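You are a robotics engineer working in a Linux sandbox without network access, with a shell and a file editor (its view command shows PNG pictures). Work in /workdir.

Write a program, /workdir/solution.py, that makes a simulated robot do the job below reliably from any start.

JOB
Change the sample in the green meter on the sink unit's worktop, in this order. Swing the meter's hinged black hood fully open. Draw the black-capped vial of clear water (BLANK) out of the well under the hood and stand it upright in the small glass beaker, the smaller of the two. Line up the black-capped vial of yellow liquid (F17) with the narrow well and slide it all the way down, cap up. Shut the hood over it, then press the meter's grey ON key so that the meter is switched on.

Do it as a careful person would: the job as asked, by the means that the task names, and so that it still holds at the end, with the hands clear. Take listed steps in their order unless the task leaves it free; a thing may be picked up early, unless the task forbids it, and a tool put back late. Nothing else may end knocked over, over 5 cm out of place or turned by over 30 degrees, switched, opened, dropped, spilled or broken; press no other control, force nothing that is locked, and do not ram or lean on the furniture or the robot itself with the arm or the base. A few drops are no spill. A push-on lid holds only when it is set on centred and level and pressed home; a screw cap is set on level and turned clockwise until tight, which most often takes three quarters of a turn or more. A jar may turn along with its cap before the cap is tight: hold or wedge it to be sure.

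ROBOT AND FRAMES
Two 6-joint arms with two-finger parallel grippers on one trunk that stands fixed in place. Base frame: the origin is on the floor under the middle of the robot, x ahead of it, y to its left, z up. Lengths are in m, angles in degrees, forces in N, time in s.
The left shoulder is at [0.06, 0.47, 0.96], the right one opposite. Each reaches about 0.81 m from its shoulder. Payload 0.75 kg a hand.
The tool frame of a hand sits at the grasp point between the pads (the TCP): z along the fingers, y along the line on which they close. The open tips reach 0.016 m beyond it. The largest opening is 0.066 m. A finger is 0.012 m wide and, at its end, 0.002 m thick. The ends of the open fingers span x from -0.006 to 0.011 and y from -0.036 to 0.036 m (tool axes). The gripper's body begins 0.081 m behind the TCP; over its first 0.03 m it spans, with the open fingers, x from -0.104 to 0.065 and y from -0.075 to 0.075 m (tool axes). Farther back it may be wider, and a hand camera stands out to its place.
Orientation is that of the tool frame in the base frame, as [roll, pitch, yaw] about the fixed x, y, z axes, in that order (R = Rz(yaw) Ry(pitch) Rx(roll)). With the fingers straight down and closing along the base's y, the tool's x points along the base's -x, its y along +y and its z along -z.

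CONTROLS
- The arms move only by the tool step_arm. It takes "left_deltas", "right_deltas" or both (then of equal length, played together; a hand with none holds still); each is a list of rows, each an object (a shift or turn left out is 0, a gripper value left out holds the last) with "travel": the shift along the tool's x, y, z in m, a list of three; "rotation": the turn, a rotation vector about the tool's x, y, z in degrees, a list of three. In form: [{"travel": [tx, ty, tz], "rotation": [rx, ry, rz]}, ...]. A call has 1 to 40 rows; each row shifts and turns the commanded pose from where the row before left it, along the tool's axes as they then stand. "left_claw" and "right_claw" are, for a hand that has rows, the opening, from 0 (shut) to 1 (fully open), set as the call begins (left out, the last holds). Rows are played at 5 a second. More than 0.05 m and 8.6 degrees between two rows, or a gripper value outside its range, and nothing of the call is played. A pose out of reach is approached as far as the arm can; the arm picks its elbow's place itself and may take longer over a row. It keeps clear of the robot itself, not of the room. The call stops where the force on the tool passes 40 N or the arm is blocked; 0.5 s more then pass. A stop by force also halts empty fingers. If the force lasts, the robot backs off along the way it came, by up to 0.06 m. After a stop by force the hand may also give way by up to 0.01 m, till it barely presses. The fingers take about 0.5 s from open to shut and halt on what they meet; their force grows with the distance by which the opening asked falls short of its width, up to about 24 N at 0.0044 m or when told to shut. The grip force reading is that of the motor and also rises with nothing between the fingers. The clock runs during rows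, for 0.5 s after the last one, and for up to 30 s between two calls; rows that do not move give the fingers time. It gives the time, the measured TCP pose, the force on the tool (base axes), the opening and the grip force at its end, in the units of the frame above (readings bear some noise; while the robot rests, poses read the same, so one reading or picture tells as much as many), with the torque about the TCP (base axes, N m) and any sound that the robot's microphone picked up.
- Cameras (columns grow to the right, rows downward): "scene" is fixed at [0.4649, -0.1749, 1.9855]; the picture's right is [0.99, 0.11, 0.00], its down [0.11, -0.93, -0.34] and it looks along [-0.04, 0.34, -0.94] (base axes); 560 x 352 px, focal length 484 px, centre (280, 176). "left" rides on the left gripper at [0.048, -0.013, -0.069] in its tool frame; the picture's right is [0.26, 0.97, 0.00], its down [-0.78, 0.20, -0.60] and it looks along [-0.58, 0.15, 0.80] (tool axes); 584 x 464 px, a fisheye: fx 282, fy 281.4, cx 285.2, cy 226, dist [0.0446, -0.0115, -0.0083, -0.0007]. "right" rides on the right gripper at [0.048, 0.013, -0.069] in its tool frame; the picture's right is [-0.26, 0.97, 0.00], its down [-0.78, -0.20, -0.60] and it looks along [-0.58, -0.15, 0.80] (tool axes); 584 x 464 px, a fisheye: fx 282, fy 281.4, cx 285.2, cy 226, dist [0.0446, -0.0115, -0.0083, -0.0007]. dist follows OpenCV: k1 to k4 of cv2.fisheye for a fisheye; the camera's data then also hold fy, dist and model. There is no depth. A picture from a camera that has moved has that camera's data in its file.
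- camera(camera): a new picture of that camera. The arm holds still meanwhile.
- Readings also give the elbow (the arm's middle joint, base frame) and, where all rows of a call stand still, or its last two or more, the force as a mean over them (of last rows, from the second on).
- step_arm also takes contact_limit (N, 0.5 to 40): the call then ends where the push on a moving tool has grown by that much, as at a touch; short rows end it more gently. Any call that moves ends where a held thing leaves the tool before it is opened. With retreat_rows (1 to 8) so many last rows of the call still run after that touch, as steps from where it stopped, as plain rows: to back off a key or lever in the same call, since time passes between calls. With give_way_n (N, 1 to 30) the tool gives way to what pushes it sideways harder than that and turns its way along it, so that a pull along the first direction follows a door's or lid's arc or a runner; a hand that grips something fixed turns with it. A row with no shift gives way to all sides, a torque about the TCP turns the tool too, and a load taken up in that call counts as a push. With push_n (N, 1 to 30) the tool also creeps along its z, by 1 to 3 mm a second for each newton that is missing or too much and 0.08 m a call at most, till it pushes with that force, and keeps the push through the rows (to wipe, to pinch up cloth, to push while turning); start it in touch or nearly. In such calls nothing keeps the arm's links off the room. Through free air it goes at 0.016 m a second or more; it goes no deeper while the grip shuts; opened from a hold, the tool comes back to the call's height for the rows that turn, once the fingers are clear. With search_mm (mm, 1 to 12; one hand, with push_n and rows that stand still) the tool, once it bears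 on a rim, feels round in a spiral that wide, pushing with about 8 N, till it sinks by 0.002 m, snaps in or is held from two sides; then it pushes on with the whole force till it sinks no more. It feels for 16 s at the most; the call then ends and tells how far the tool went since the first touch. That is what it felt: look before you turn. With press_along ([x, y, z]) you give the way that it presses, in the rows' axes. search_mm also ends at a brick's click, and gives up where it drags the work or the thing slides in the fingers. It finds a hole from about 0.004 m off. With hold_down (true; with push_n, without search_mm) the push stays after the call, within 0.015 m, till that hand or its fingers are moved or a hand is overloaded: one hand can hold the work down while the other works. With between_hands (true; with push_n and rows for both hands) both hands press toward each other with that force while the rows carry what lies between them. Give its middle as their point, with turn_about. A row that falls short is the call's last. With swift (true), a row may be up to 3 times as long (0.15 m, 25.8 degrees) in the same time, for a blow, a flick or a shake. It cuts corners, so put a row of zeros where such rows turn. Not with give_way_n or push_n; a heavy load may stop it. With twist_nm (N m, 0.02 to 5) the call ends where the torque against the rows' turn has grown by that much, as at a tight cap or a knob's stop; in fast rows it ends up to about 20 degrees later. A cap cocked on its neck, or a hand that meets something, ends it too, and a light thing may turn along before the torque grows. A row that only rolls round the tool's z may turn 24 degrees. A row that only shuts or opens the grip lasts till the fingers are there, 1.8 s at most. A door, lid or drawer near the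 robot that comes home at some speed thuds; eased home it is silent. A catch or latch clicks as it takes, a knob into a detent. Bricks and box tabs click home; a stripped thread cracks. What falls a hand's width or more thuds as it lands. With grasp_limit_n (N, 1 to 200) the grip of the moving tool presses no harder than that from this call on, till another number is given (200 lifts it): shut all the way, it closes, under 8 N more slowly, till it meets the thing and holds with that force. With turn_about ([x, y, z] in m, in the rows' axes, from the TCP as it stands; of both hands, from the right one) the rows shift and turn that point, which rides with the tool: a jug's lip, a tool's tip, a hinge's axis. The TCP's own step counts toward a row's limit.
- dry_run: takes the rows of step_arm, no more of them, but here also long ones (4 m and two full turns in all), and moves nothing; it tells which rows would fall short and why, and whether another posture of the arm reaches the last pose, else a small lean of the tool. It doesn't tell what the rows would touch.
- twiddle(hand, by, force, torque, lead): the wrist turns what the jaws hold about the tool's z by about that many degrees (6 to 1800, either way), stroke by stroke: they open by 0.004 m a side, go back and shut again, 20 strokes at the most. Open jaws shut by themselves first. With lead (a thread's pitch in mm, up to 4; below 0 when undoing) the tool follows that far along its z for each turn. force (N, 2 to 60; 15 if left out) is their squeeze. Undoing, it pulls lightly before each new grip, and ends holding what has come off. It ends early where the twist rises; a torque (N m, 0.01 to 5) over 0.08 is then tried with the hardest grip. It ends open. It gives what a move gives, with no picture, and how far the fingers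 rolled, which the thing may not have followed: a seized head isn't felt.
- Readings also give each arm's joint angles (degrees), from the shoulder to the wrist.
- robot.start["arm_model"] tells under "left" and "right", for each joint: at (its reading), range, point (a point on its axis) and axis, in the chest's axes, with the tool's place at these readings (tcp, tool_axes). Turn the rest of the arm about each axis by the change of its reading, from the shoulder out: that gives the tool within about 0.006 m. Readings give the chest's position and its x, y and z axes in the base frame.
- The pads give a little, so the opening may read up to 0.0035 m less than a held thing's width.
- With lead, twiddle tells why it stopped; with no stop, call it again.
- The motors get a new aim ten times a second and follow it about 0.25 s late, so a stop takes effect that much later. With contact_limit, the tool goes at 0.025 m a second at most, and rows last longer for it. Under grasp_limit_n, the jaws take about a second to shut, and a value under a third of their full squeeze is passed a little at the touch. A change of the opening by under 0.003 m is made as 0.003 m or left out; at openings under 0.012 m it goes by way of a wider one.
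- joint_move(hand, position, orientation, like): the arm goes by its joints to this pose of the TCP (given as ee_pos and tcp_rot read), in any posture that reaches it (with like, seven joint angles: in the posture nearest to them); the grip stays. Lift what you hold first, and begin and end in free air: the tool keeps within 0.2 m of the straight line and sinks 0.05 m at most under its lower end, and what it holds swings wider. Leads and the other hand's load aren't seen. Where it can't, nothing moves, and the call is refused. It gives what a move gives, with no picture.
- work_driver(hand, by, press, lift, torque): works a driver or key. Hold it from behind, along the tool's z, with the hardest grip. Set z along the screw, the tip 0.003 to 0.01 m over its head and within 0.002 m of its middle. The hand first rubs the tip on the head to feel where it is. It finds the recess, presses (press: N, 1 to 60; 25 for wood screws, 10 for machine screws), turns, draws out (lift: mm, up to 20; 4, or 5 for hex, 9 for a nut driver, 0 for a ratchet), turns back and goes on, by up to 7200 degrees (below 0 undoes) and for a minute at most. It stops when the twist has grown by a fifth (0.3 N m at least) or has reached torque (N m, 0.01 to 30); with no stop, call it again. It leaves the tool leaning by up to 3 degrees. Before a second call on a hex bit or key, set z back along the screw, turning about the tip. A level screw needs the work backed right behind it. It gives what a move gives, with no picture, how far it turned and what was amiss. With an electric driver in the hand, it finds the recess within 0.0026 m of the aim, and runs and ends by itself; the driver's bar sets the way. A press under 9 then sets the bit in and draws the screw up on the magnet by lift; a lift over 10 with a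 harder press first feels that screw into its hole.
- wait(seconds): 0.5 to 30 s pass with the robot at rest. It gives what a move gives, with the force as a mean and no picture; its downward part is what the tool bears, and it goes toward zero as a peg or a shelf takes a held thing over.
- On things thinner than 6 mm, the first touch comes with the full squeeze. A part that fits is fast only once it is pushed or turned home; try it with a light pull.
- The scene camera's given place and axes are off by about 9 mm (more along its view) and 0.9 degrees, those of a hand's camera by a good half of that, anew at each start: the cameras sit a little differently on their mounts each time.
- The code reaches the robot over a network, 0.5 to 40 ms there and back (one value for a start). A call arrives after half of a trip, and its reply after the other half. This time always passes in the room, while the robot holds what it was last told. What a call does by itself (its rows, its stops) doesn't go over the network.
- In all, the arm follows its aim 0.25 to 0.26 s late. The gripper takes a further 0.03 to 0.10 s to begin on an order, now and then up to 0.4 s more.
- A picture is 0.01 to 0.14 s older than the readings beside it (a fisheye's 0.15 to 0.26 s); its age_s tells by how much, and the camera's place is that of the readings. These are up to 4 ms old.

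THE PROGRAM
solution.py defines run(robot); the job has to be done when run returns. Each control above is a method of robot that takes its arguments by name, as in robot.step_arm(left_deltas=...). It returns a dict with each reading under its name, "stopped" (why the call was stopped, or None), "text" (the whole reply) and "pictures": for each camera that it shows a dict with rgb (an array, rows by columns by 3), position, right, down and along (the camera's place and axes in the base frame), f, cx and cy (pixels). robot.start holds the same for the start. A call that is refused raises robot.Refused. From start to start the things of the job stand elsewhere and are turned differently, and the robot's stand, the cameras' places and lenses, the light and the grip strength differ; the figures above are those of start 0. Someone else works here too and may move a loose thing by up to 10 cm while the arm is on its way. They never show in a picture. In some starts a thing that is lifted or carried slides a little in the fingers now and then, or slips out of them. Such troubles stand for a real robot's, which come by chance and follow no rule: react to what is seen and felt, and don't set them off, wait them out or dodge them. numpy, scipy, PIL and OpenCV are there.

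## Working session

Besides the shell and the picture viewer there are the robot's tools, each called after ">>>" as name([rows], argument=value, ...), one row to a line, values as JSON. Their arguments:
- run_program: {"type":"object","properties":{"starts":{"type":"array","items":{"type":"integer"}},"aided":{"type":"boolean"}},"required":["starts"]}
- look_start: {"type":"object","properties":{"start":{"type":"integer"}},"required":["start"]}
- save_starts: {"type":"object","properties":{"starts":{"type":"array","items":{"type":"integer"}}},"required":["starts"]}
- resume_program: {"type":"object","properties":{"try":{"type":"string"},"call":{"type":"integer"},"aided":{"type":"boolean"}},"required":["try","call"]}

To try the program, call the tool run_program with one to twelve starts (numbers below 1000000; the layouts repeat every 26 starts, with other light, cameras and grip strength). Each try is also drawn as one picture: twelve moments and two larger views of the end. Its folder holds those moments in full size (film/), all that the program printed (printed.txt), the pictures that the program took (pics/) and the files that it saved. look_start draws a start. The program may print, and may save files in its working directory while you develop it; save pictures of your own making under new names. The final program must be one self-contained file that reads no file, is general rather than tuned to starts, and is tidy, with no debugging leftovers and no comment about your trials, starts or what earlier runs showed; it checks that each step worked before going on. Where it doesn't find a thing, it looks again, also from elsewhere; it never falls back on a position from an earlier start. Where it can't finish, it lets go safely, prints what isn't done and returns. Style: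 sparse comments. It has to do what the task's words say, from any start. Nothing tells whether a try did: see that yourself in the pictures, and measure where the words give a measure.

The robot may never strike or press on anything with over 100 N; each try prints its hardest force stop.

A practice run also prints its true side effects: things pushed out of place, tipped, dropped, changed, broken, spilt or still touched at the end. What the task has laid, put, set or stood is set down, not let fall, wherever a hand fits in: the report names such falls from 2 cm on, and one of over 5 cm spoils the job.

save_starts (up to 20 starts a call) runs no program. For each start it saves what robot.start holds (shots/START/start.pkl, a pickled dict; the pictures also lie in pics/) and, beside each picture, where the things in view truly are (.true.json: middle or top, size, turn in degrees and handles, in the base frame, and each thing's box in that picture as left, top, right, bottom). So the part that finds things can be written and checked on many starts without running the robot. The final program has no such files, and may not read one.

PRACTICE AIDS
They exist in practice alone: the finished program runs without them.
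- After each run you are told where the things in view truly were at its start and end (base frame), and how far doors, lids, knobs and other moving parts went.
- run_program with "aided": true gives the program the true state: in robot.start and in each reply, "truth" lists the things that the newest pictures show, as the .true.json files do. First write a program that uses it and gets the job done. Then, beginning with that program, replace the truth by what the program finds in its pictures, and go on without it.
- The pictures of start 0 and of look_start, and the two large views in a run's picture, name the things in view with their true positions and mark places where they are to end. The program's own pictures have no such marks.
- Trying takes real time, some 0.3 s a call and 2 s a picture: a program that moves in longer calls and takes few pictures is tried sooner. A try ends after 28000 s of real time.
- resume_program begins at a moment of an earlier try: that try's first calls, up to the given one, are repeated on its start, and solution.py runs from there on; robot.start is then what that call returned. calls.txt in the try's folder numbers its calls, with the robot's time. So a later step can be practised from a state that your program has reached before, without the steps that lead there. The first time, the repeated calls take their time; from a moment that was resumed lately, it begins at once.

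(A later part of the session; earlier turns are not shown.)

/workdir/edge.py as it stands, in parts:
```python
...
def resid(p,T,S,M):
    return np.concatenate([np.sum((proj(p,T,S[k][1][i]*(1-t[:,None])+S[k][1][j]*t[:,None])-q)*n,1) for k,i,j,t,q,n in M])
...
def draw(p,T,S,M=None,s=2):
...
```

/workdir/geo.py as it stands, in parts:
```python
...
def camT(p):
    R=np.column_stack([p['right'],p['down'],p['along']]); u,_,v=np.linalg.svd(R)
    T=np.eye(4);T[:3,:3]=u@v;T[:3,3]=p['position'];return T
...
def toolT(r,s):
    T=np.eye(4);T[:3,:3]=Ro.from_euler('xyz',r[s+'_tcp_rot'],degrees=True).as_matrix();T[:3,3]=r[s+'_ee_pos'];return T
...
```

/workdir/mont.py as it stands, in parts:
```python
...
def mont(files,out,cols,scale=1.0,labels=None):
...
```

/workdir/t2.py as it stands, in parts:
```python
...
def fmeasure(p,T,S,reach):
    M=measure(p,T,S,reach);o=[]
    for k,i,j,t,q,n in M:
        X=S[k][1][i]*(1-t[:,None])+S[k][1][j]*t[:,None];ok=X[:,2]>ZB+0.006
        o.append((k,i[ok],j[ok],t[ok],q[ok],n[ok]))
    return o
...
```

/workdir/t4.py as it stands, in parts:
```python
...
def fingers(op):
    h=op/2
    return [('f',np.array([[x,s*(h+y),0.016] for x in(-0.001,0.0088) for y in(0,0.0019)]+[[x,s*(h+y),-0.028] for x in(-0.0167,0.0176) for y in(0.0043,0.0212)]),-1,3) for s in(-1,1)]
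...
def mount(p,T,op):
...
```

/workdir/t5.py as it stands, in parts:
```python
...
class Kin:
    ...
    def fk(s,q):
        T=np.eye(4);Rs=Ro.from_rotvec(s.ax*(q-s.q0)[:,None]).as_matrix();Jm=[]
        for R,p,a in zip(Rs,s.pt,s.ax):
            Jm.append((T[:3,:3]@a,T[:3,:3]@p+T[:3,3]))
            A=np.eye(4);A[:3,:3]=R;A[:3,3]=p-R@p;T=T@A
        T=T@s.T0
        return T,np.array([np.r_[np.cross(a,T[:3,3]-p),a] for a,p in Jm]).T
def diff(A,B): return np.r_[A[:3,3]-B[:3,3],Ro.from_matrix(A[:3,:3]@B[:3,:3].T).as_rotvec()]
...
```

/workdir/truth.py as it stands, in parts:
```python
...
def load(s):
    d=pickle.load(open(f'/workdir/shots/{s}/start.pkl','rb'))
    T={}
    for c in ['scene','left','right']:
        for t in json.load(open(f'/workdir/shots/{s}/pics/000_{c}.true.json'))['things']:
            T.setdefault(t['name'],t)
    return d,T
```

```bash
cd /workdir && cat > t9.py <<'E'
from t5 import *
L=pickle.load(open(f'runs/007_start4/log.pkl','rb'));side='left'
T0=np.linalg.inv(toolT(L[0][2],side))@camT(L[0][1]);ims=[]
for l in L[:2]+L[5:7]:
    T=mount(l[1],T0,l[2]['left_opening']);S=fingers(l[2]['left_opening']);M=fmeasure(l[1],T,S,2);r=resid(l[1],T,S,M);print(len(r),np.sum(abs(r)<.4),l[2]['left_opening'])
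    ims.append(draw(l[1],T,S,M,3)[400:900,300:1400])
mont(ims,'v/a.png',2,0.8)
E
python3 t9.py
```

```text
117 75 0.066
114 113 0.066
117 58 0.066
102 101 0.066
```

View /workdir/v/a.png

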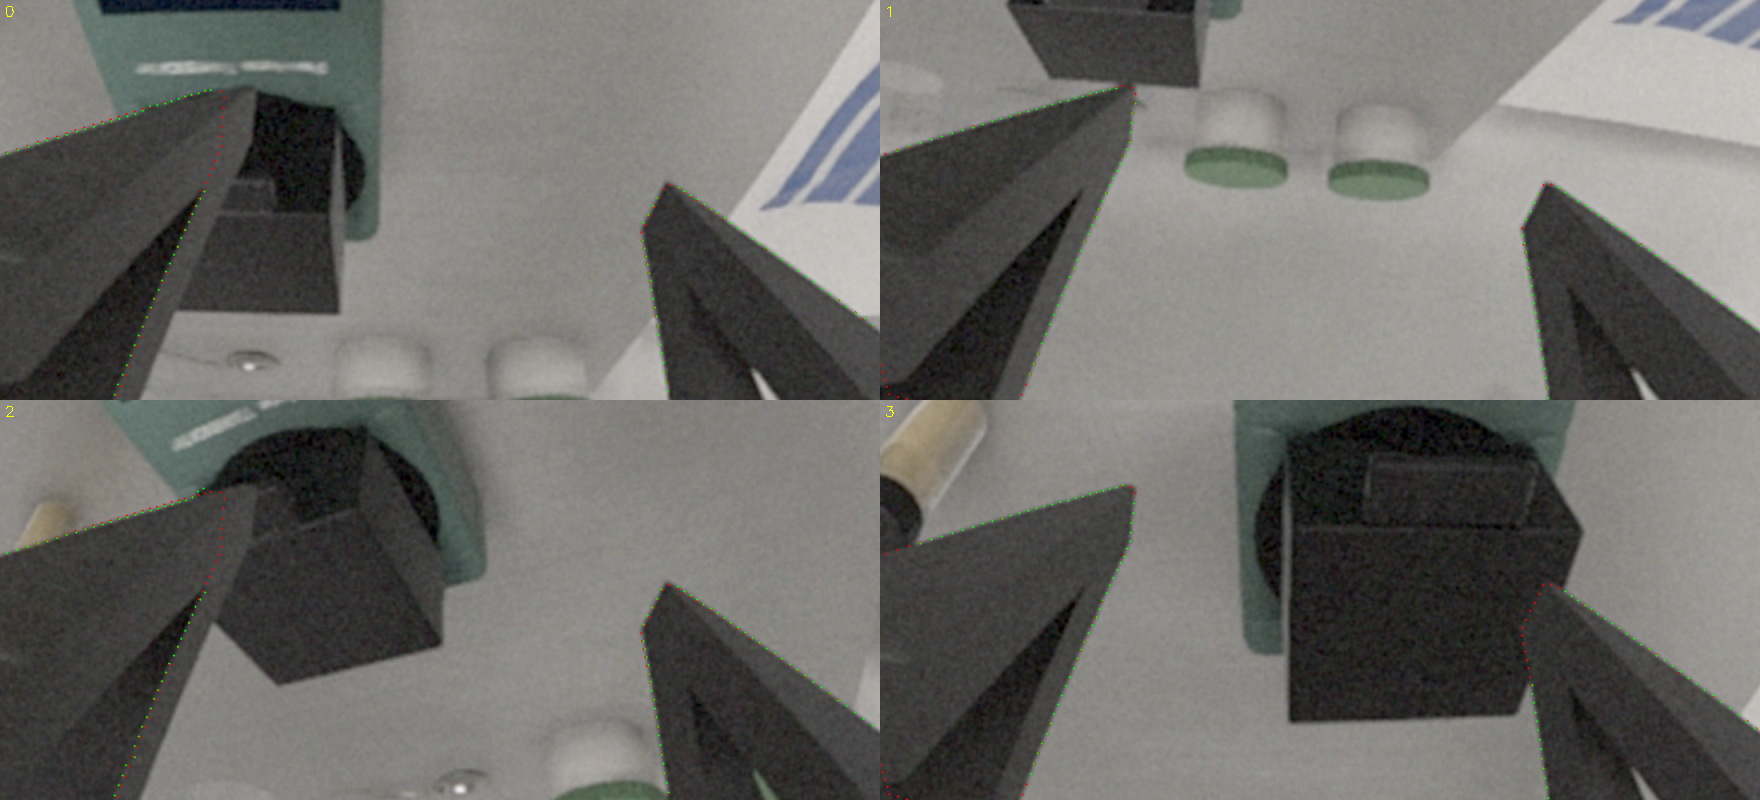

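```bash
cd /workdir && cat > t7.py <<'E'
from t5 import *
for s in (4,7):
    side='left'
    st=pickle.load(open(f'runs/007_start{s}/start.pkl','rb'));K=Kin(st,side);H=pickle.load(open(f'runs/007_start{s}/hist.pkl','rb'))
    def ik(T,q):
        for _ in range(10):
            Tq,Jm=K.fk(q);q=q+np.linalg.solve(Jm,diff(T,Tq))
        return q
    Q=[];C_=[];F=[]
    for i,(_,what,p1,R1,r) in enumerate(H):
        if what!='wait':continue
        q=np.radians(np.array(r[side+'_joint angles'])[J]);E=toolT(r,side);C=np.eye(4);C[:3,:3]=R1;C[:3,3]=p1
        Q.append(np.degrees(ik(E,q)));C_.append(np.degrees(ik(C,q)))
    Q=np.array(Q);C=np.array(C_);d=np.diff(Q,axis=0);e=(C-Q)[1:]
    for name,sl in(('big',slice(0,16)),('small',slice(19,None))):
        print(s,name,[ (round((np.median(e[sl,j][d[sl,j]>.25])-np.median(e[sl,j][d[sl,j]<-.25]))/2,2), round(np.std(e[sl,j][d[sl,j]>.25]),2)) for j in range(6)])
    if s==4:
        for i in list(range(34,51)): print(np.round(C[i]-C[i-1],2),np.round(d[i-1],2),np.round(e[i-1],2))
X=[]
for s in range(40):
    d,_=load(s)
    for side in('left','right'):
        p=d['pictures'][side];T=np.linalg.inv(toolT(d,side))@camT(p);S=fingers(0.066);T1=mount(p,T,0.066);r=resid(p,T1,S,fmeasure(p,T1,S,2))
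        X.append(np.r_[diff(T1,T)*U,np.mean(abs(r)<.4),len(r)])
X=np.array(X);g=(X[:,6]>.93)&(X[:,7]>105);print(g.sum(),X[g].mean(0),X[g].std(0))
E
python3 t7.py 2>&1 | sed 's/np.float64//g'
```

```text
4 big [((0.18), (0.25)), ((0.58), (0.34)), ((0.32), (0.21)), ((0.12), (0.25)), ((0.04), (0.35)), ((0.23), (0.4))]
4 small [((0.18), (0.12)), ((0.74), (0.07)), ((0.5), (0.1)), ((0.11), (0.1)), ((0.18), (0.09)), ((0.25), (0.19))]
[ 0.    0.08  0.5  -0.   -0.58  0.  ] [-0.02  0.01  0.65  0.01 -0.56 -0.02] [-0.16 -0.1   0.18  0.48 -0.38 -0.55]
[ 0.   -0.56  0.58 -0.   -0.02  0.  ] [ 0.   -0.01  0.59  0.   -0.08  0.  ] [-0.16 -0.65  0.16  0.48 -0.32 -0.55]
[ 0.   -0.56  0.57 -0.   -0.01  0.  ] [ 0.04 -0.24  0.59 -0.03 -0.06  0.05] [-0.2  -0.97  0.14  0.51 -0.27 -0.6 ]
[ 0.   -0.56  0.57 -0.   -0.    0.  ] [-0.02 -0.48  0.49  0.02 -0.11 -0.03] [-0.18 -1.05  0.21  0.49 -0.16 -0.57]
[ 0.   -0.56  0.56 -0.    0.    0.  ] [ 0.02 -0.87  0.73 -0.02  0.14  0.03] [-0.2  -0.74  0.04  0.51 -0.3  -0.6 ]
[ 0.   -0.56  0.56 -0.    0.01  0.  ] [-0.01 -0.56  0.6   0.01 -0.14 -0.01] [-0.19 -0.75  0.    0.5  -0.16 -0.59]
[ 0.   -0.56  0.55 -0.    0.01  0.  ] [-0.05 -0.59  0.55  0.04  0.04 -0.07] [-0.14 -0.72  0.01  0.46 -0.19 -0.52]
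[ 0.   -0.56  0.55 -0.    0.02  0.  ] [-0.01 -0.42  0.38  0.01  0.05 -0.01] [-0.13 -0.86  0.18  0.46 -0.22 -0.51]
[ 0.   -0.57  0.54 -0.    0.02  0.  ] [-0.04 -0.63  0.67  0.03 -0.04 -0.05] [-0.1  -0.8   0.04  0.43 -0.15 -0.46]
[-0.    0.57 -0.54  0.   -0.02 -0.  ] [-0.01  0.01 -0.03  0.01  0.02 -0.02] [-0.09 -0.24 -0.47  0.42 -0.19 -0.45]
[-0.    0.56 -0.55  0.   -0.02 -0.  ] [-0.05 -0.02 -0.06  0.04 -0.12 -0.07] [-0.03  0.34 -0.95  0.38 -0.09 -0.38]
[-0.    0.56 -0.55  0.   -0.01 -0.  ] [-0.02  0.01 -0.53  0.01  0.02 -0.02] [-0.02  0.89 -0.97  0.37 -0.13 -0.35]
[-0.    0.56 -0.56  0.   -0.01 -0.  ] [ 0.02  0.63 -0.65 -0.02  0.02  0.03] [-0.04  0.83 -0.88  0.39 -0.16 -0.38]
[-0.    0.56 -0.56  0.   -0.   -0.  ] [-0.    0.68 -0.55  0.   -0.13 -0.  ] [-0.04  0.72 -0.89  0.39 -0.03 -0.38]
[-0.    0.56 -0.57  0.    0.   -0.  ] [-0.03  0.56 -0.52  0.02  0.06 -0.04] [-0.    0.71 -0.93  0.36 -0.08 -0.34]
[-0.    0.56 -0.57  0.    0.01 -0.  ] [-0.01  0.57 -0.54  0.   -0.04 -0.01] [ 0.    0.7  -0.97  0.36 -0.04 -0.33]
[-0.    0.56 -0.58  0.    0.02 -0.  ] [ 0.    0.41 -0.47 -0.   -0.14  0.  ] [-0.    0.85 -1.07  0.36  0.11 -0.34]
7 big [((0.05), (0.14)), ((0.95), (0.21)), ((0.2), (0.2)), ((0.11), (0.26)), ((0.25), (0.18)), ((0.04), (0.2))]
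7 small [((0.12), (0.05)), ((1.06), (0.04)), ((0.28), (0.1)), ((0.11), (0.03)), ((0.13), (0.09)), ((0.14), (0.06))]
57 [ -0.3638   0.5841   0.6226  -0.0031  -0.0618  -0.0874   0.9741 128.614 ] [ 4.4666  3.1584  5.4142  0.198   0.2243  0.3052  0.0199 10.1268]
```

```bash
cd /workdir && ls -la && cat geo.py && cat edge.py
```

```text
total 116
drwxr-xr-x  7 agent agent  4096 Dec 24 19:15 .
drwxr-xr-x 22 root  root   4096 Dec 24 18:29 ..
-rw-r--r--  1 agent agent  2561 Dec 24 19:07 base.py
-rw-r--r--  1 agent agent  5364 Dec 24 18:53 edge.py
-rw-r--r--  1 agent agent  1795 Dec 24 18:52 geo.py
-rw-r--r--  1 agent agent 18280 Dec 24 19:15 kin.pkl
-rw-r--r--  1 agent agent   949 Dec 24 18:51 mont.py
drwxr-xr-x  2 agent agent  4096 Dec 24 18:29 pics
drwxr-xr-x 13 agent agent  4096 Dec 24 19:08 runs
drwxr-xr-x 42 agent agent  4096 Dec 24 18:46 shots
-rw-r--r--  1 agent agent  3976 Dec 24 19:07 solution.py
drwxr-xr-x  3 agent agent  4096 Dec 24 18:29 start0
-rw-r--r--  1 agent agent   586 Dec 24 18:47 summ.py
-rw-r--r--  1 agent agent  1452 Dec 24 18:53 t1.py
-rw-r--r--  1 agent agent  3126 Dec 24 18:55 t2.py
-rw-r--r--  1 agent agent  2479 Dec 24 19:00 t3.py
-rw-r--r--  1 agent agent  3477 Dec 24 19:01 t4.py
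-rw-r--r--  1 agent agent  2254 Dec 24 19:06 t5.py
-rw-r--r--  1 agent agent  1102 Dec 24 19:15 t6.py
-rw-r--r--  1 agent agent  1354 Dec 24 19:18 t7.py
-rw-r--r--  1 agent agent  1488 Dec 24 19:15 t8.py
-rw-r--r--  1 agent agent   413 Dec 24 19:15 t9.py
-rw-r--r--  1 agent agent   299 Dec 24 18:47 truth.py
drwxr-xr-x  2 agent agent  4096 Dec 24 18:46 v
import numpy as np, cv2, pickle
from scipy.spatial.transform import Rotation as Ro
from scipy.optimize import least_squares
np.set_printoptions(precision=4, suppress=True, linewidth=160)
def camT(p):
    R=np.column_stack([p['right'],p['down'],p['along']]); u,_,v=np.linalg.svd(R)
    T=np.eye(4);T[:3,:3]=u@v;T[:3,3]=p['position'];return T
def proj(p,T,X):
    c=(np.asarray(X,float)-T[:3,3])@T[:3,:3]
    if 'dist' in p:
        r=np.hypot(c[...,0],c[...,1])+1e-12;th=np.arctan2(r,c[...,2]);k=p['dist']
        d=th*(1+k[0]*th**2+k[1]*th**4+k[2]*th**6+k[3]*th**8)
        return np.stack([p['f']*d*c[...,0]/r+p['cx'],p['fy']*d*c[...,1]/r+p['cy']],-1)
    return np.stack([p['f']*c[...,0]/c[...,2]+p['cx'],p['f']*c[...,1]/c[...,2]+p['cy']],-1)
def ray(p,T,uv):
    uv=np.asarray(uv,float)
    x=(uv[...,0]-p['cx'])/p['f'];y=(uv[...,1]-p['cy'])/p.get('fy',p['f'])
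    if 'dist' in p:
        d=np.hypot(x,y)+1e-12;th=d.copy();k=p['dist']
        for _ in range(10): th=d/(1+k[0]*th**2+k[1]*th**4+k[2]*th**6+k[3]*th**8)
        c=np.stack([np.sin(th)*x/d,np.sin(th)*y/d,np.cos(th)],-1)
    else:
        c=np.stack([x,y,np.ones_like(x)],-1);c/=np.linalg.norm(c,axis=-1,keepdims=True)
    return c@T[:3,:3].T
def hit(p,T,uv,z):
    d=ray(p,T,uv);return T[:3,3]+d*((z-T[2,3])/d[...,2])[...,None]
def nudge(T,x):
    T2=T.copy();T2[:3,:3]=Ro.from_rotvec(x[3:6]).as_matrix()@T[:3,:3];T2[:3,3]+=x[:3];return T2
def toolT(r,s):
    T=np.eye(4);T[:3,:3]=Ro.from_euler('xyz',r[s+'_tcp_rot'],degrees=True).as_matrix();T[:3,3]=r[s+'_ee_pos'];return T
def topview(p,T,x0,x1,y0,y1,z,res):
    X,Y=np.meshgrid(np.arange(x1,x0,-res),np.arange(y1,y0,-res),indexing='ij')
    uv=proj(p,T,np.stack([X,Y,np.full_like(X,z)],-1)).astype(np.float32)
    return cv2.remap(p['rgb'],uv[...,0],uv[...,1],cv2.INTER_CUBIC)
from geo import *
import itertools
D0=dict(kx=0.010,ky=0.013,dx0=-0.051,dx1=-0.023,dy=0.035,dz=0.0522,bx0=-0.1075,bx1=0.1025,by=0.048,br=0.008,
        cr=0.042,cz=0.054,cx=0.053,hx0=0.021,hx1=0.085,hy=0.032,hz0=0.055,hz1=0.098,tx0=0.004,ty=0.018,tz0=0.090,tz1=0.094,kc=-0.082,kz=0.055)
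def box(x0,x1,y0,y1,z0,z1): return np.array(list(itertools.product((x0,x1),(y0,y1),(z0,z1))),float)
def cyl(x,y,r,z0,z1,n=48):
    a=np.arange(n)*2*np.pi/n
    return np.array([[x+r*np.cos(t),y+r*np.sin(t),z] for z in (z0,z1) for t in a])
def rbox(x0,x1,y0,y1,z0,z1,r):
    out=[]
    a=np.radians([0,22.5,45,67.5,90])
    for sx,sy,sz in itertools.product((-1,1),repeat=3):
        c=np.array([(x0+r,x1-r)[sx>0],(y0+r,y1-r)[sy>0],(z0+r,z1-r)[sz>0]])
        for u in a:
            for v in a: out.append(c+r*np.array([sx*np.cos(u)*np.cos(v),sy*np.sin(u)*np.cos(v),sz*np.sin(v)]))
    return np.array(out)
PIV=np.array([0.097,0,0.058])
def solids(D,hood=0.0):
    H=Ro.from_euler('y',hood,degrees=True)
    sw=lambda V:H.apply(V-PIV)+PIV
    return [('body',rbox(D['bx0'],D['bx1'],-D['by'],D['by'],0,0.052,D['br']),-1,0),
     ('read',box(D['kc']-D['kx'],D['kc']+D['kx'],-0.02-D['ky'],-0.02+D['ky'],D['kz']-0.001,D['kz']),1,1),
     ('on',box(D['kc']-D['kx'],D['kc']+D['kx'],0.02-D['ky'],0.02+D['ky'],D['kz']-0.001,D['kz']),1,1),
     ('disp',box(D['dx0'],D['dx1'],-D['dy'],D['dy'],0.052,D['dz']),-1,1),
     ('disc',cyl(D['cx'],0,D['cr'],0.052,D['cz']),-1,2),
     ('hood',sw(box(D['hx0'],D['hx1'],-D['hy'],D['hy'],D['hz0'],D['hz1'])),-1,2),
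     ('tab',sw(box(D['tx0'],D['hx0']+0.002,-D['ty'],D['ty'],D['tz0'],D['tz1'])),-1,2)]
def outline(p,T,V,step=4.0):
    v=V-T[:3,3]; m=v.mean(0); m/=np.linalg.norm(m)
    a=np.cross(m,[0.3,0.5,0.81]);a/=np.linalg.norm(a);b=np.cross(m,a)
    q=np.stack([v@a,v@b],1)/np.maximum(v@m,1e-3)[:,None]
    h=cv2.convexHull(q.astype(np.float32),returnPoints=False)[:,0]
    uv=proj(p,T,V[h]);L=np.linalg.norm(np.roll(uv,-1,0)-uv,axis=1);c=np.r_[0,np.cumsum(L)]
    s=np.linspace(0,c[-1],max(24,int(c[-1]/step)),endpoint=False)
    k=np.clip(np.searchsorted(c,s,'right')-1,0,len(h)-1);t=(s-c[k])/np.maximum(L[k],1e-9)
    return h[k],np.roll(h,-1)[k],t
def gray(p):
    if 'g' not in p: p['g']=cv2.GaussianBlur(p['rgb'].astype(np.float32)@np.float32([0.5,0.4,0.1]),(0,0),0.7)
    return p['g']
def measure(p,T,S,reach,hide=None):
    g=gray(p);H,W=g.shape
    outs=[];masks=[]
    for name,V,sg,layer in S:
        i,j,t=outline(p,T,V);X=V[i]*(1-t[:,None])+V[j]*t[:,None];uv=proj(p,T,X)
        m=np.zeros((H,W),np.uint8);cv2.fillPoly(m,[np.round(uv).astype(np.int32)],1);masks.append(cv2.dilate(m,np.ones((5,5),np.uint8)))
        tg=np.roll(uv,-1,0)-np.roll(uv,1,0);nl=np.linalg.norm(tg,axis=1)+1e-9
        straight=nl/(np.linalg.norm(np.roll(uv,-1,0)-uv,axis=1)+np.linalg.norm(np.roll(uv,1,0)-uv,axis=1)+1e-9)>0.97
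        n=np.stack([tg[:,1],-tg[:,0]],1)/nl[:,None]
        if np.sum(n*(uv-uv.mean(0)))<0:n=-n
        outs.append((i,j,t,uv,n,straight))
    res=[]
    for k,(name,V,sg,layer) in enumerate(S):
        i,j,t,uv,n,ok=outs[k]
        ok=ok&(uv[:,0]>4)&(uv[:,0]<W-5)&(uv[:,1]>4)&(uv[:,1]<H-5)&(np.hypot(uv[:,0]-p['cx'],uv[:,1]-p['cy'])<305)
        px=np.clip(np.round(uv).astype(int),0,[W-1,H-1])
        for k2,s2 in enumerate(S):
            if k2!=k and s2[3]>=layer and not (layer==1 and s2[3]==1): ok&=masks[k2][px[:,1],px[:,0]]==0
        if hide is not None: ok&=hide[px[:,1],px[:,0]]==0
        if not ok.any(): continue
        i,j,t,uv,n=i[ok],j[ok],t[ok],uv[ok],n[ok]
        s=np.arange(-reach-1.5,reach+1.51,0.5)
        tg=np.stack([-n[:,1],n[:,0]],1);prof=0
        for o in (-1.3,0,1.3):
            q=(uv[:,None]+n[:,None]*s[None,:,None]+o*tg[:,None]).astype(np.float32)
            prof=prof+cv2.remap(g,q[...,0],q[...,1],cv2.INTER_LINEAR,borderMode=cv2.BORDER_REPLICATE)/3
        d=sg*(prof[:,:-4]-prof[:,4:]);ss=s[2:-2]
        rel=d/np.sqrt(prof[:,:-4]+prof[:,4:]+20)
        b=np.clip(np.argmax(rel*np.exp(-0.5*(ss/(reach*1.2))**2),1),1,len(ss)-2);r=np.arange(len(b))
        for _ in range(2): b=np.clip(b+np.sign(d[r,b+1]-d[r,b-1]).astype(int)*(np.maximum(d[r,b+1],d[r,b-1])>d[r,b]),1,len(ss)-2)
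        den=d[r,b-1]-2*d[r,b]+d[r,b+1];off=ss[b]+0.25*(d[r,b-1]-d[r,b+1])/np.minimum(den,-1e-6)
        good=(rel[r,b]>0.6)&(np.abs(off-ss[b])<0.3)
        res.append((k,i[good],j[good],t[good],(uv+n*off[:,None])[good],n[good]))
    return res
def resid(p,T,S,M):
    return np.concatenate([np.sum((proj(p,T,S[k][1][i]*(1-t[:,None])+S[k][1][j]*t[:,None])-q)*n,1) for k,i,j,t,q,n in M])
def fit(p,T0,S,hide=None,reaches=(14,9,5,3,2)):
    x=np.zeros(6)
    for reach in reaches:
        M=measure(p,nudge(T0,x),S,reach,hide)
        f=lambda x:np.r_[resid(p,nudge(T0,x),S,M),x/np.array([.02,.02,.02,.07,.07,.07])]
        x=least_squares(f,x,loss='cauchy',f_scale=max(0.4,reach/5),x_scale=[.001]*3+[.005]*3).x
    return nudge(T0,x),x,M
def draw(p,T,S,M=None,s=2):
    im=cv2.resize(((p['rgb'][...,::-1]/255.)**0.6*255).astype(np.uint8),None,fx=s,fy=s,interpolation=cv2.INTER_CUBIC)
    for name,V,*_ in S:
        i,j,t=outline(p,T,V);uv=proj(p,T,V[i]*(1-t[:,None])+V[j]*t[:,None])
        for u in uv: cv2.circle(im,tuple(np.round((u+.5)*s-.5).astype(int)),1,(0,0,255),-1)
    for m in M or []:
        for u in m[4]: cv2.circle(im,tuple(np.round((u+.5)*s-.5).astype(int)),1,(0,255,0),-1)
    return im
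```

```bash
cd /workdir && cat t2.py && cat t4.py && cat t5.py && cat base.py && cat mont.py truth.py
```

```text
from edge import *
from mont import *
from truth import *
from scipy.sparse import lil_matrix
F0=dict(zt=0.016,xa=-0.005,xb=0.005,t=0.001,xc=-0.013,xd=0.013,w=0.025,h=0.0)
ZB=-0.03
def fingers(F,op):
    out=[]
    for s in(-1,1):
        h=op/2+F['h']
        V=np.array([[x,s*y,F['zt']] for x in(F['xa'],F['xb']) for y in(h,h+F['t'])]+[[x,s*y,ZB] for x in(F['xc'],F['xd']) for y in(h,h+F['w'])])
        out.append(('f',V,-1,3))
    return out
def fmeasure(p,T,S,reach):
    M=measure(p,T,S,reach);o=[]
    for k,i,j,t,q,n in M:
        X=S[k][1][i]*(1-t[:,None])+S[k][1][j]*t[:,None];ok=X[:,2]>ZB+0.006
        o.append((k,i[ok],j[ok],t[ok],q[ok],n[ok]))
    return o
def coarse(p,T,S):
    Xs=[];ns=[]
    for _,V,*_ in S:
        i,j,t=outline(p,T,V,5);X=V[i]*(1-t[:,None])+V[j]*t[:,None];uv=proj(p,T,X)
        tg=np.roll(uv,-1,0)-np.roll(uv,1,0);n=np.stack([tg[:,1],-tg[:,0]],1);n/=np.linalg.norm(n,axis=1,keepdims=True)
        if np.sum(n*(uv-uv.mean(0)))<0:n=-n
        ok=X[:,2]>-0.012;Xs.append(X[ok]);ns.append(n[ok])
    X=np.concatenate(Xs);n=np.concatenate(ns)
    a=np.arange(-0.012,0.0121,0.001)
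    c=np.array(list(itertools.product(a,a,np.arange(-0.009,0.0091,0.003))))@T[:3,:3].T
    uv=proj(p,T,X[None]-c[:,None]);g=gray(p)
    s=lambda q:cv2.remap(g,q[...,0].astype(np.float32),q[...,1].astype(np.float32),cv2.INTER_LINEAR,borderMode=cv2.BORDER_REPLICATE)
    o,i=s(uv+3*n),s(uv-3*n);sc=np.clip((o-i)/(o+i+10),-0.1,0.3).mean(1)
    return nudge(T,np.r_[c[np.argmax(sc)],0,0,0])
if __name__=='__main__':
    data=[]
    for s in range(40):
        d,_=load(s)
        for side in('left','right'):
            p=d['pictures'][side];T=np.linalg.inv(toolT(d,side))@camT(p)
            data.append([p,T,d[side+'_opening'],side])
    F=dict(F0);keys=list(F);keys.remove('h')
    Ts=[coarse(p,T,fingers(F,op)) for p,T,op,_ in data]
    sig=np.array([.003]*3+[.005]*3)
    xs=[np.r_[T1[:3,3]-d[1][:3,3],0,0,0] for T1,d in zip(Ts,data)]
    for reach in(6,4,3,2):
        Ms=[fmeasure(d[0],nudge(d[1],x),fingers(F,d[2]),reach) for d,x in zip(data,xs)]
        def parts(v):
            F2=dict(F);F2.update({k:F[k]+a for k,a in zip(keys,v)})
            return [np.r_[resid(d[0],nudge(d[1],x),fingers(F2,d[2]),M),0.3*x/sig] for d,M,x in zip(data,Ms,v[len(keys):].reshape(-1,6))]
        v0=np.r_[np.zeros(len(keys)),np.ravel(xs)];ps=parts(v0);J=lil_matrix((sum(map(len,ps)),len(v0)),dtype=int);o=0
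        for k,q in enumerate(ps): J[o:o+len(q),:len(keys)]=1;J[o:o+len(q),len(keys)+6*k:len(keys)+6*k+6]=1;o+=len(q)
        r=least_squares(lambda v:np.concatenate(parts(v)),v0,jac_sparsity=J,loss='cauchy',f_scale=max(.4,reach/5),x_scale=0.001,max_nfev=40,tr_options=dict(atol=1e-10,btol=1e-10,maxiter=2000))
        F.update({k:F[k]+a for k,a in zip(keys,r.x)});xs=r.x[len(keys):].reshape(-1,6)
        print(reach,np.median(np.abs(r.fun)),{k:round(float(v),4) for k,v in F.items()})
    for o in(0,1): print(xs[o::2].mean(0)*1000,xs[o::2].std(0)*1000,np.abs(xs[o::2]).max(0)*1000)
    mont([draw(d[0],nudge(d[1],x),fingers(F,d[2]),M,3)[350:900,300:1400] for d,x,M in list(zip(data,xs,Ms))[:6]],'v/a.png',2,0.8)
from edge import *
from mont import *
from truth import *
import t2,time
from t2 import coarse,fmeasure
t2.ZB=-0.028
def fingers(op):
    h=op/2
    return [('f',np.array([[x,s*(h+y),0.016] for x in(-0.001,0.0088) for y in(0,0.0019)]+[[x,s*(h+y),-0.028] for x in(-0.0167,0.0176) for y in(0.0043,0.0212)]),-1,3) for s in(-1,1)]
def fmask(p,Tc,op):
    m=np.zeros((464,584),np.uint8);h=op/2
    for s in(-1,1):
        for V in (np.array([[x,s*(h+y),0.016] for x in(-0.001,0.0088) for y in(0,0.0019)]+[[x,s*(h+y),-0.065] for x in(-0.03,0.025) for y in(0.007,0.036)]),
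                  box(0.0,0.033,s*(h+0.005),s*(h+0.028),-0.065,-0.04)):
            i,j,t=outline(p,Tc,V);cv2.fillPoly(m,[np.round(proj(p,Tc,V[i]*(1-t[:,None])+V[j]*t[:,None])).astype(np.int32)],1)
    return cv2.dilate(m,np.ones((9,9),np.uint8))
sig=np.array([.004]*3+[.007]*3)
def mount(p,T,op):
    S=fingers(op);x=np.r_[coarse(p,T,S)[:3,3]-T[:3,3],0,0,0]
    for reach in(5,3,2):
        M=fmeasure(p,nudge(T,x),S,reach)
        def f(x):
            rr=resid(p,nudge(T,x),S,M);c=max(.4,reach/5)
            return np.r_[np.sign(rr)*c*np.sqrt(np.log1p((rr/c)**2)),x/sig]
        x=least_squares(f,x,x_scale=0.001).x
    return nudge(T,x)
D=dict(D0);D.update({'kx': 0.0098, 'ky': 0.0126, 'dx0': -0.0521, 'dx1': -0.0225, 'dy': 0.0359, 'dz': 0.0522, 'bx0': -0.1074, 'bx1': 0.1074, 'by': 0.0478, 'br': 0.0081, 'cr': 0.0429, 'cz': 0.0522, 'cx': 0.0528, 'hx0': 0.0193, 'hx1': 0.0863, 'hy': 0.0336, 'hz0': 0.0516, 'hz1': 0.0944, 'tx0': 0.0033, 'ty': 0.0168, 'tz0': 0.0904, 'tz1': 0.0946, 'kc': -0.083, 'kz': 0.055})
def shift_search(p,T,S,hide,span=0.16):
    Xs=[];ns=[];sg=[]
    for name,V,s,_ in S:
        if name in('disc','tab'):continue
        i,j,t=outline(p,T,V,6);X=V[i]*(1-t[:,None])+V[j]*t[:,None];uv=proj(p,T,X)
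        tg=np.roll(uv,-1,0)-np.roll(uv,1,0);n=np.stack([tg[:,1],-tg[:,0]],1);n/=np.linalg.norm(n,axis=1,keepdims=True)
        if np.sum(n*(uv-uv.mean(0)))<0:n=-n
        Xs.append(X);ns.append(n*s)
    X=np.concatenate(Xs);n=np.concatenate(ns);g=cv2.GaussianBlur(gray(p),(0,0),1.5)
    a=np.arange(-span,span,0.01);c=np.array(list(itertools.product(a,a,[0])))@T[:3,:3].T
    Rs=Ro.from_rotvec(c).as_matrix()
    uv=proj(p,T,np.einsum('kji,nj->kni',Rs,X-T[:3,3])+T[:3,3])
    s=lambda q,g=g:cv2.remap(g,q[...,0].astype(np.float32),q[...,1].astype(np.float32),cv2.INTER_LINEAR,borderMode=cv2.BORDER_REPLICATE)
    o,i=s(uv+3*n),s(uv-3*n);sc=(np.clip((i-o)/(o+i+10),-0.1,0.25)*(s(uv,hide)==0)).mean(1)
    return nudge(T,np.r_[0,0,0,c[np.argmax(sc)]])
if __name__=='__main__':
    S=solids(D);ims=[];out=[]
    for s in range(40):
        d,Tr=load(s)
        if 'meter power key' not in Tr: continue
        O=np.r_[np.array(Tr['meter power key']['centre'][:2])+[0.0825,-0.02],0.91]
        for side in('left','right'):
            if abs(d[side+'_ee_pos'][1]-O[1])>0.25: continue
            p=d['pictures'][side];E=toolT(d,side);Tc=mount(p,np.linalg.inv(E)@camT(p),d[side+'_opening'])
            hide=fmask(p,Tc,d[side+'_opening']);T=E@Tc;T[:3,3]-=O
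            T1=shift_search(p,T,S,hide);T1,x,M=fit(p,T1,S,hide)
            r=resid(p,T1,S,M);T1b=T1.copy();T1b[:3,3]+=O;E1=T1b@np.linalg.inv(Tc)
            print(s,side,len(r),np.sum(np.abs(r)<.5),np.round((E1[:3,3]-E[:3,3])*1000,1),np.round(np.degrees(Ro.from_matrix(E1[:3,:3]@E[:3,:3].T).as_rotvec()),1),round(d[side+'_joint angles'][0]))
            im=draw(p,T1,S,M,1);im[hide>0]//=2;ims.append(im)
    mont(ims[:9],'v/a.png',3)
from t4 import *
import sys
J=[0,1,3,4,5,6]
class Kin:
    def __init__(s,st,side):
        m=st['arm_model'][side];s.q0=np.radians(np.array(m['at'])[J]);s.pt=np.array(m['point'])[J]+st['chest position'];s.ax=np.array(m['axis'])[J];s.ax/=np.linalg.norm(s.ax,axis=1,keepdims=True)
        s.T0=np.eye(4);s.T0[:3,:3]=Ro.from_matrix(np.array(m['tool_axes']).T).as_matrix();s.T0[:3,3]=np.array(m['tcp'])+st['chest position']
    def fk(s,q):
        T=np.eye(4);Rs=Ro.from_rotvec(s.ax*(q-s.q0)[:,None]).as_matrix();Jm=[]
        for R,p,a in zip(Rs,s.pt,s.ax):
            Jm.append((T[:3,:3]@a,T[:3,:3]@p+T[:3,3]))
            A=np.eye(4);A[:3,:3]=R;A[:3,3]=p-R@p;T=T@A
        T=T@s.T0
        return T,np.array([np.r_[np.cross(a,T[:3,3]-p),a] for a,p in Jm]).T
def diff(A,B): return np.r_[A[:3,3]-B[:3,3],Ro.from_matrix(A[:3,:3]@B[:3,:3].T).as_rotvec()]
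U=np.array([1000]*3+[57.3]*3)
if __name__=='__main__':
  S=solids(D);res={}
  for s in(4,5,7):
    st=pickle.load(open(f'runs/006_start{s}/start.pkl','rb'));log=pickle.load(open(f'runs/006_start{s}/log.pkl','rb'))
    Tr={t['name']:t for t in st['truth']};O=np.r_[np.array(Tr['meter power key']['centre'][:2])+[0.0825,-0.02],0.91]
    for side in('left','right'):
        K=Kin(st,side);L=[l for l in log if l[0]==side]
        Tcs=[mount(l[1],np.linalg.inv(toolT(l[2],side))@camT(l[1]),l[2][side+'_opening']) for l in L]
        dd=np.array([diff(T,Tcs[0]) for T in Tcs]);Tc=nudge(Tcs[0],np.median(dd,0));print(s,side,'mount sd',dd.std(0)*U)
        rows=[]
        for _,p,r,_ in L:
            E=toolT(r,side);q=np.radians(np.array(r[side+'_joint angles'])[J]);Tq,Jm=K.fk(q)
            hide=fmask(p,Tc,r[side+'_opening']);T=E@Tc;T[:3,3]-=O
            T1=shift_search(p,T,S,hide);T1,x,M=fit(p,T1,S,hide);rr=resid(p,T1,S,M);T1[:3,3]+=O;E1=T1@np.linalg.inv(Tc)
            e=diff(E1,E);dq=np.linalg.solve(Jm,e)
            rows.append((q,e,Jm,np.sum(np.abs(rr)<.5),r[side+'_contact_force']))
            if s==4 or side=='left' and s==5:print(np.sum(np.abs(rr)<.5),'fk',np.round(np.linalg.norm(diff(Tq,E)[:3])*1000,1),'q',np.round(np.degrees(q)),'e',np.round(e*U,1),'dq',np.round(np.degrees(dq),2),np.round(r[side+'_contact_force']))
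        res[s,side]=rows
  pickle.dump(res,open('kin.pkl','wb'))
import numpy as np, pickle, time, os
from scipy.spatial.transform import Rotation as Ro
np.set_printoptions(precision=4, suppress=True)

def tool_R(az, tilt):
    a, t = np.radians(az), np.radians(tilt)
    r = np.array([np.cos(a), np.sin(a), 0.0])
    z = np.sin(t) * r + np.array([0, 0, -np.cos(t)])
    y = np.array([-np.sin(a), np.cos(a), 0.0])
    return np.column_stack([np.cross(y, z), y, z])

class X:
    def __init__(s, robot):
        s.robot = robot; s.r = robot.start; s.log = []
        s.cmd = {k: s.pose(k) for k in ('left', 'right')}; s.hist = []; s.out = open('notes.txt', 'w')
        s.T = {t['name']: t for t in robot.start.get('truth', [])}
    def pose(s, side):
        return np.array(s.r[side + '_ee_pos']), Ro.from_euler('xyz', s.r[side + '_tcp_rot'], degrees=True).as_matrix()
    def move(s, side, p1, R1, step=0.025, claw=None, **kw):
        p1 = np.array(p1, float)
        p0, R0 = s.cmd[side]
        rv = Ro.from_matrix(R0.T @ R1).as_rotvec()
        n = int(max(1, np.ceil(np.linalg.norm(p1 - p0) / step), np.ceil(np.degrees(np.linalg.norm(rv)) / 6)))
        rows = []
        for i in range(n):
            Ri = R0 @ Ro.from_rotvec(rv * i / n).as_matrix()
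            rows.append({'travel': (Ri.T @ (p1 - p0) / n).tolist(), 'rotation': np.degrees(rv / n).tolist()})
        if claw is not None: kw[side + '_claw'] = claw
        s.r = s.robot.step_arm(**{side + '_deltas': rows}, **kw)
        p, R = s.pose(side)
        s.cmd[side] = (p1, R1) if not s.r['stopped'] else (p, R)
        s.note(side, 'move')
    def note(s, side, what):
        p, R = s.pose(side); p1, R1 = s.cmd[side]
        s.hist.append((side, what, p1, R1, {k: v for k, v in s.r.items() if k not in ('pictures', 'truth', 'arm_model')}))
        print(what, side, s.r['t'], p1, 'err', ((p - p1) * 1000).round(1), np.degrees(Ro.from_matrix(R @ R1.T).as_rotvec()).round(1), s.r['stopped'], s.r[side + '_contact_force'], file=s.out, flush=True)
    def wait(s, side, t=0.5):
        s.r = s.robot.wait(seconds=t); s.note(side, 'wait')
    def claw(s, side, c):
        s.r = s.robot.step_arm(**{side + '_deltas': [{'travel': [0, 0, 0]}] * 3, side + '_claw': c})
    def shot(s, cam):
        r = s.robot.camera(camera=cam)
        s.log.append((cam, r['pictures'][cam], {k: v for k, v in s.r.items() if k not in ('pictures', 'truth', 'arm_model')}, r.get('truth')))
        return r
    def save(s):
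        pickle.dump(s.log, open('log.pkl', 'wb')); pickle.dump(s.hist, open('hist.pkl', 'wb')); pickle.dump(dict(s.robot.start), open('start.pkl', 'wb'))
import sys, cv2, numpy as np
def mont(files,out,cols,scale=1.0,labels=None):
    ims=[]
    for i,f in enumerate(files):
        im=cv2.imread(f) if isinstance(f,str) else f.copy()
        im=cv2.resize(im,None,fx=scale,fy=scale,interpolation=cv2.INTER_AREA if scale<1 else cv2.INTER_CUBIC)
        cv2.putText(im,str(labels[i]) if labels else str(i),(4,16),cv2.FONT_HERSHEY_SIMPLEX,0.5,(0,255,255),1)
        ims.append(im)
    h=max(i.shape[0] for i in ims);w=max(i.shape[1] for i in ims)
    rows=(len(ims)+cols-1)//cols
    M=np.zeros((rows*h,cols*w,3),np.uint8)
    for i,im in enumerate(ims):
        M[(i//cols)*h:(i//cols)*h+im.shape[0],(i%cols)*w:(i%cols)*w+im.shape[1]]=im
    cv2.imwrite(out,M)
def crop(f,x0,y0,x1,y1,s=3,g=0.5):
    im=cv2.imread(f) if isinstance(f,str) else f
    c=im[y0:y1,x0:x1].astype(np.float32)/255
    c=cv2.resize(c,None,fx=s,fy=s,interpolation=cv2.INTER_CUBIC).clip(0,1)**g
    return (c*255).astype(np.uint8)
import pickle, json, numpy as np
def load(s):
    d=pickle.load(open(f'/workdir/shots/{s}/start.pkl','rb'))
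    T={}
    for c in ['scene','left','right']:
        for t in json.load(open(f'/workdir/shots/{s}/pics/000_{c}.true.json'))['things']:
            T.setdefault(t['name'],t)
    return d,T
```

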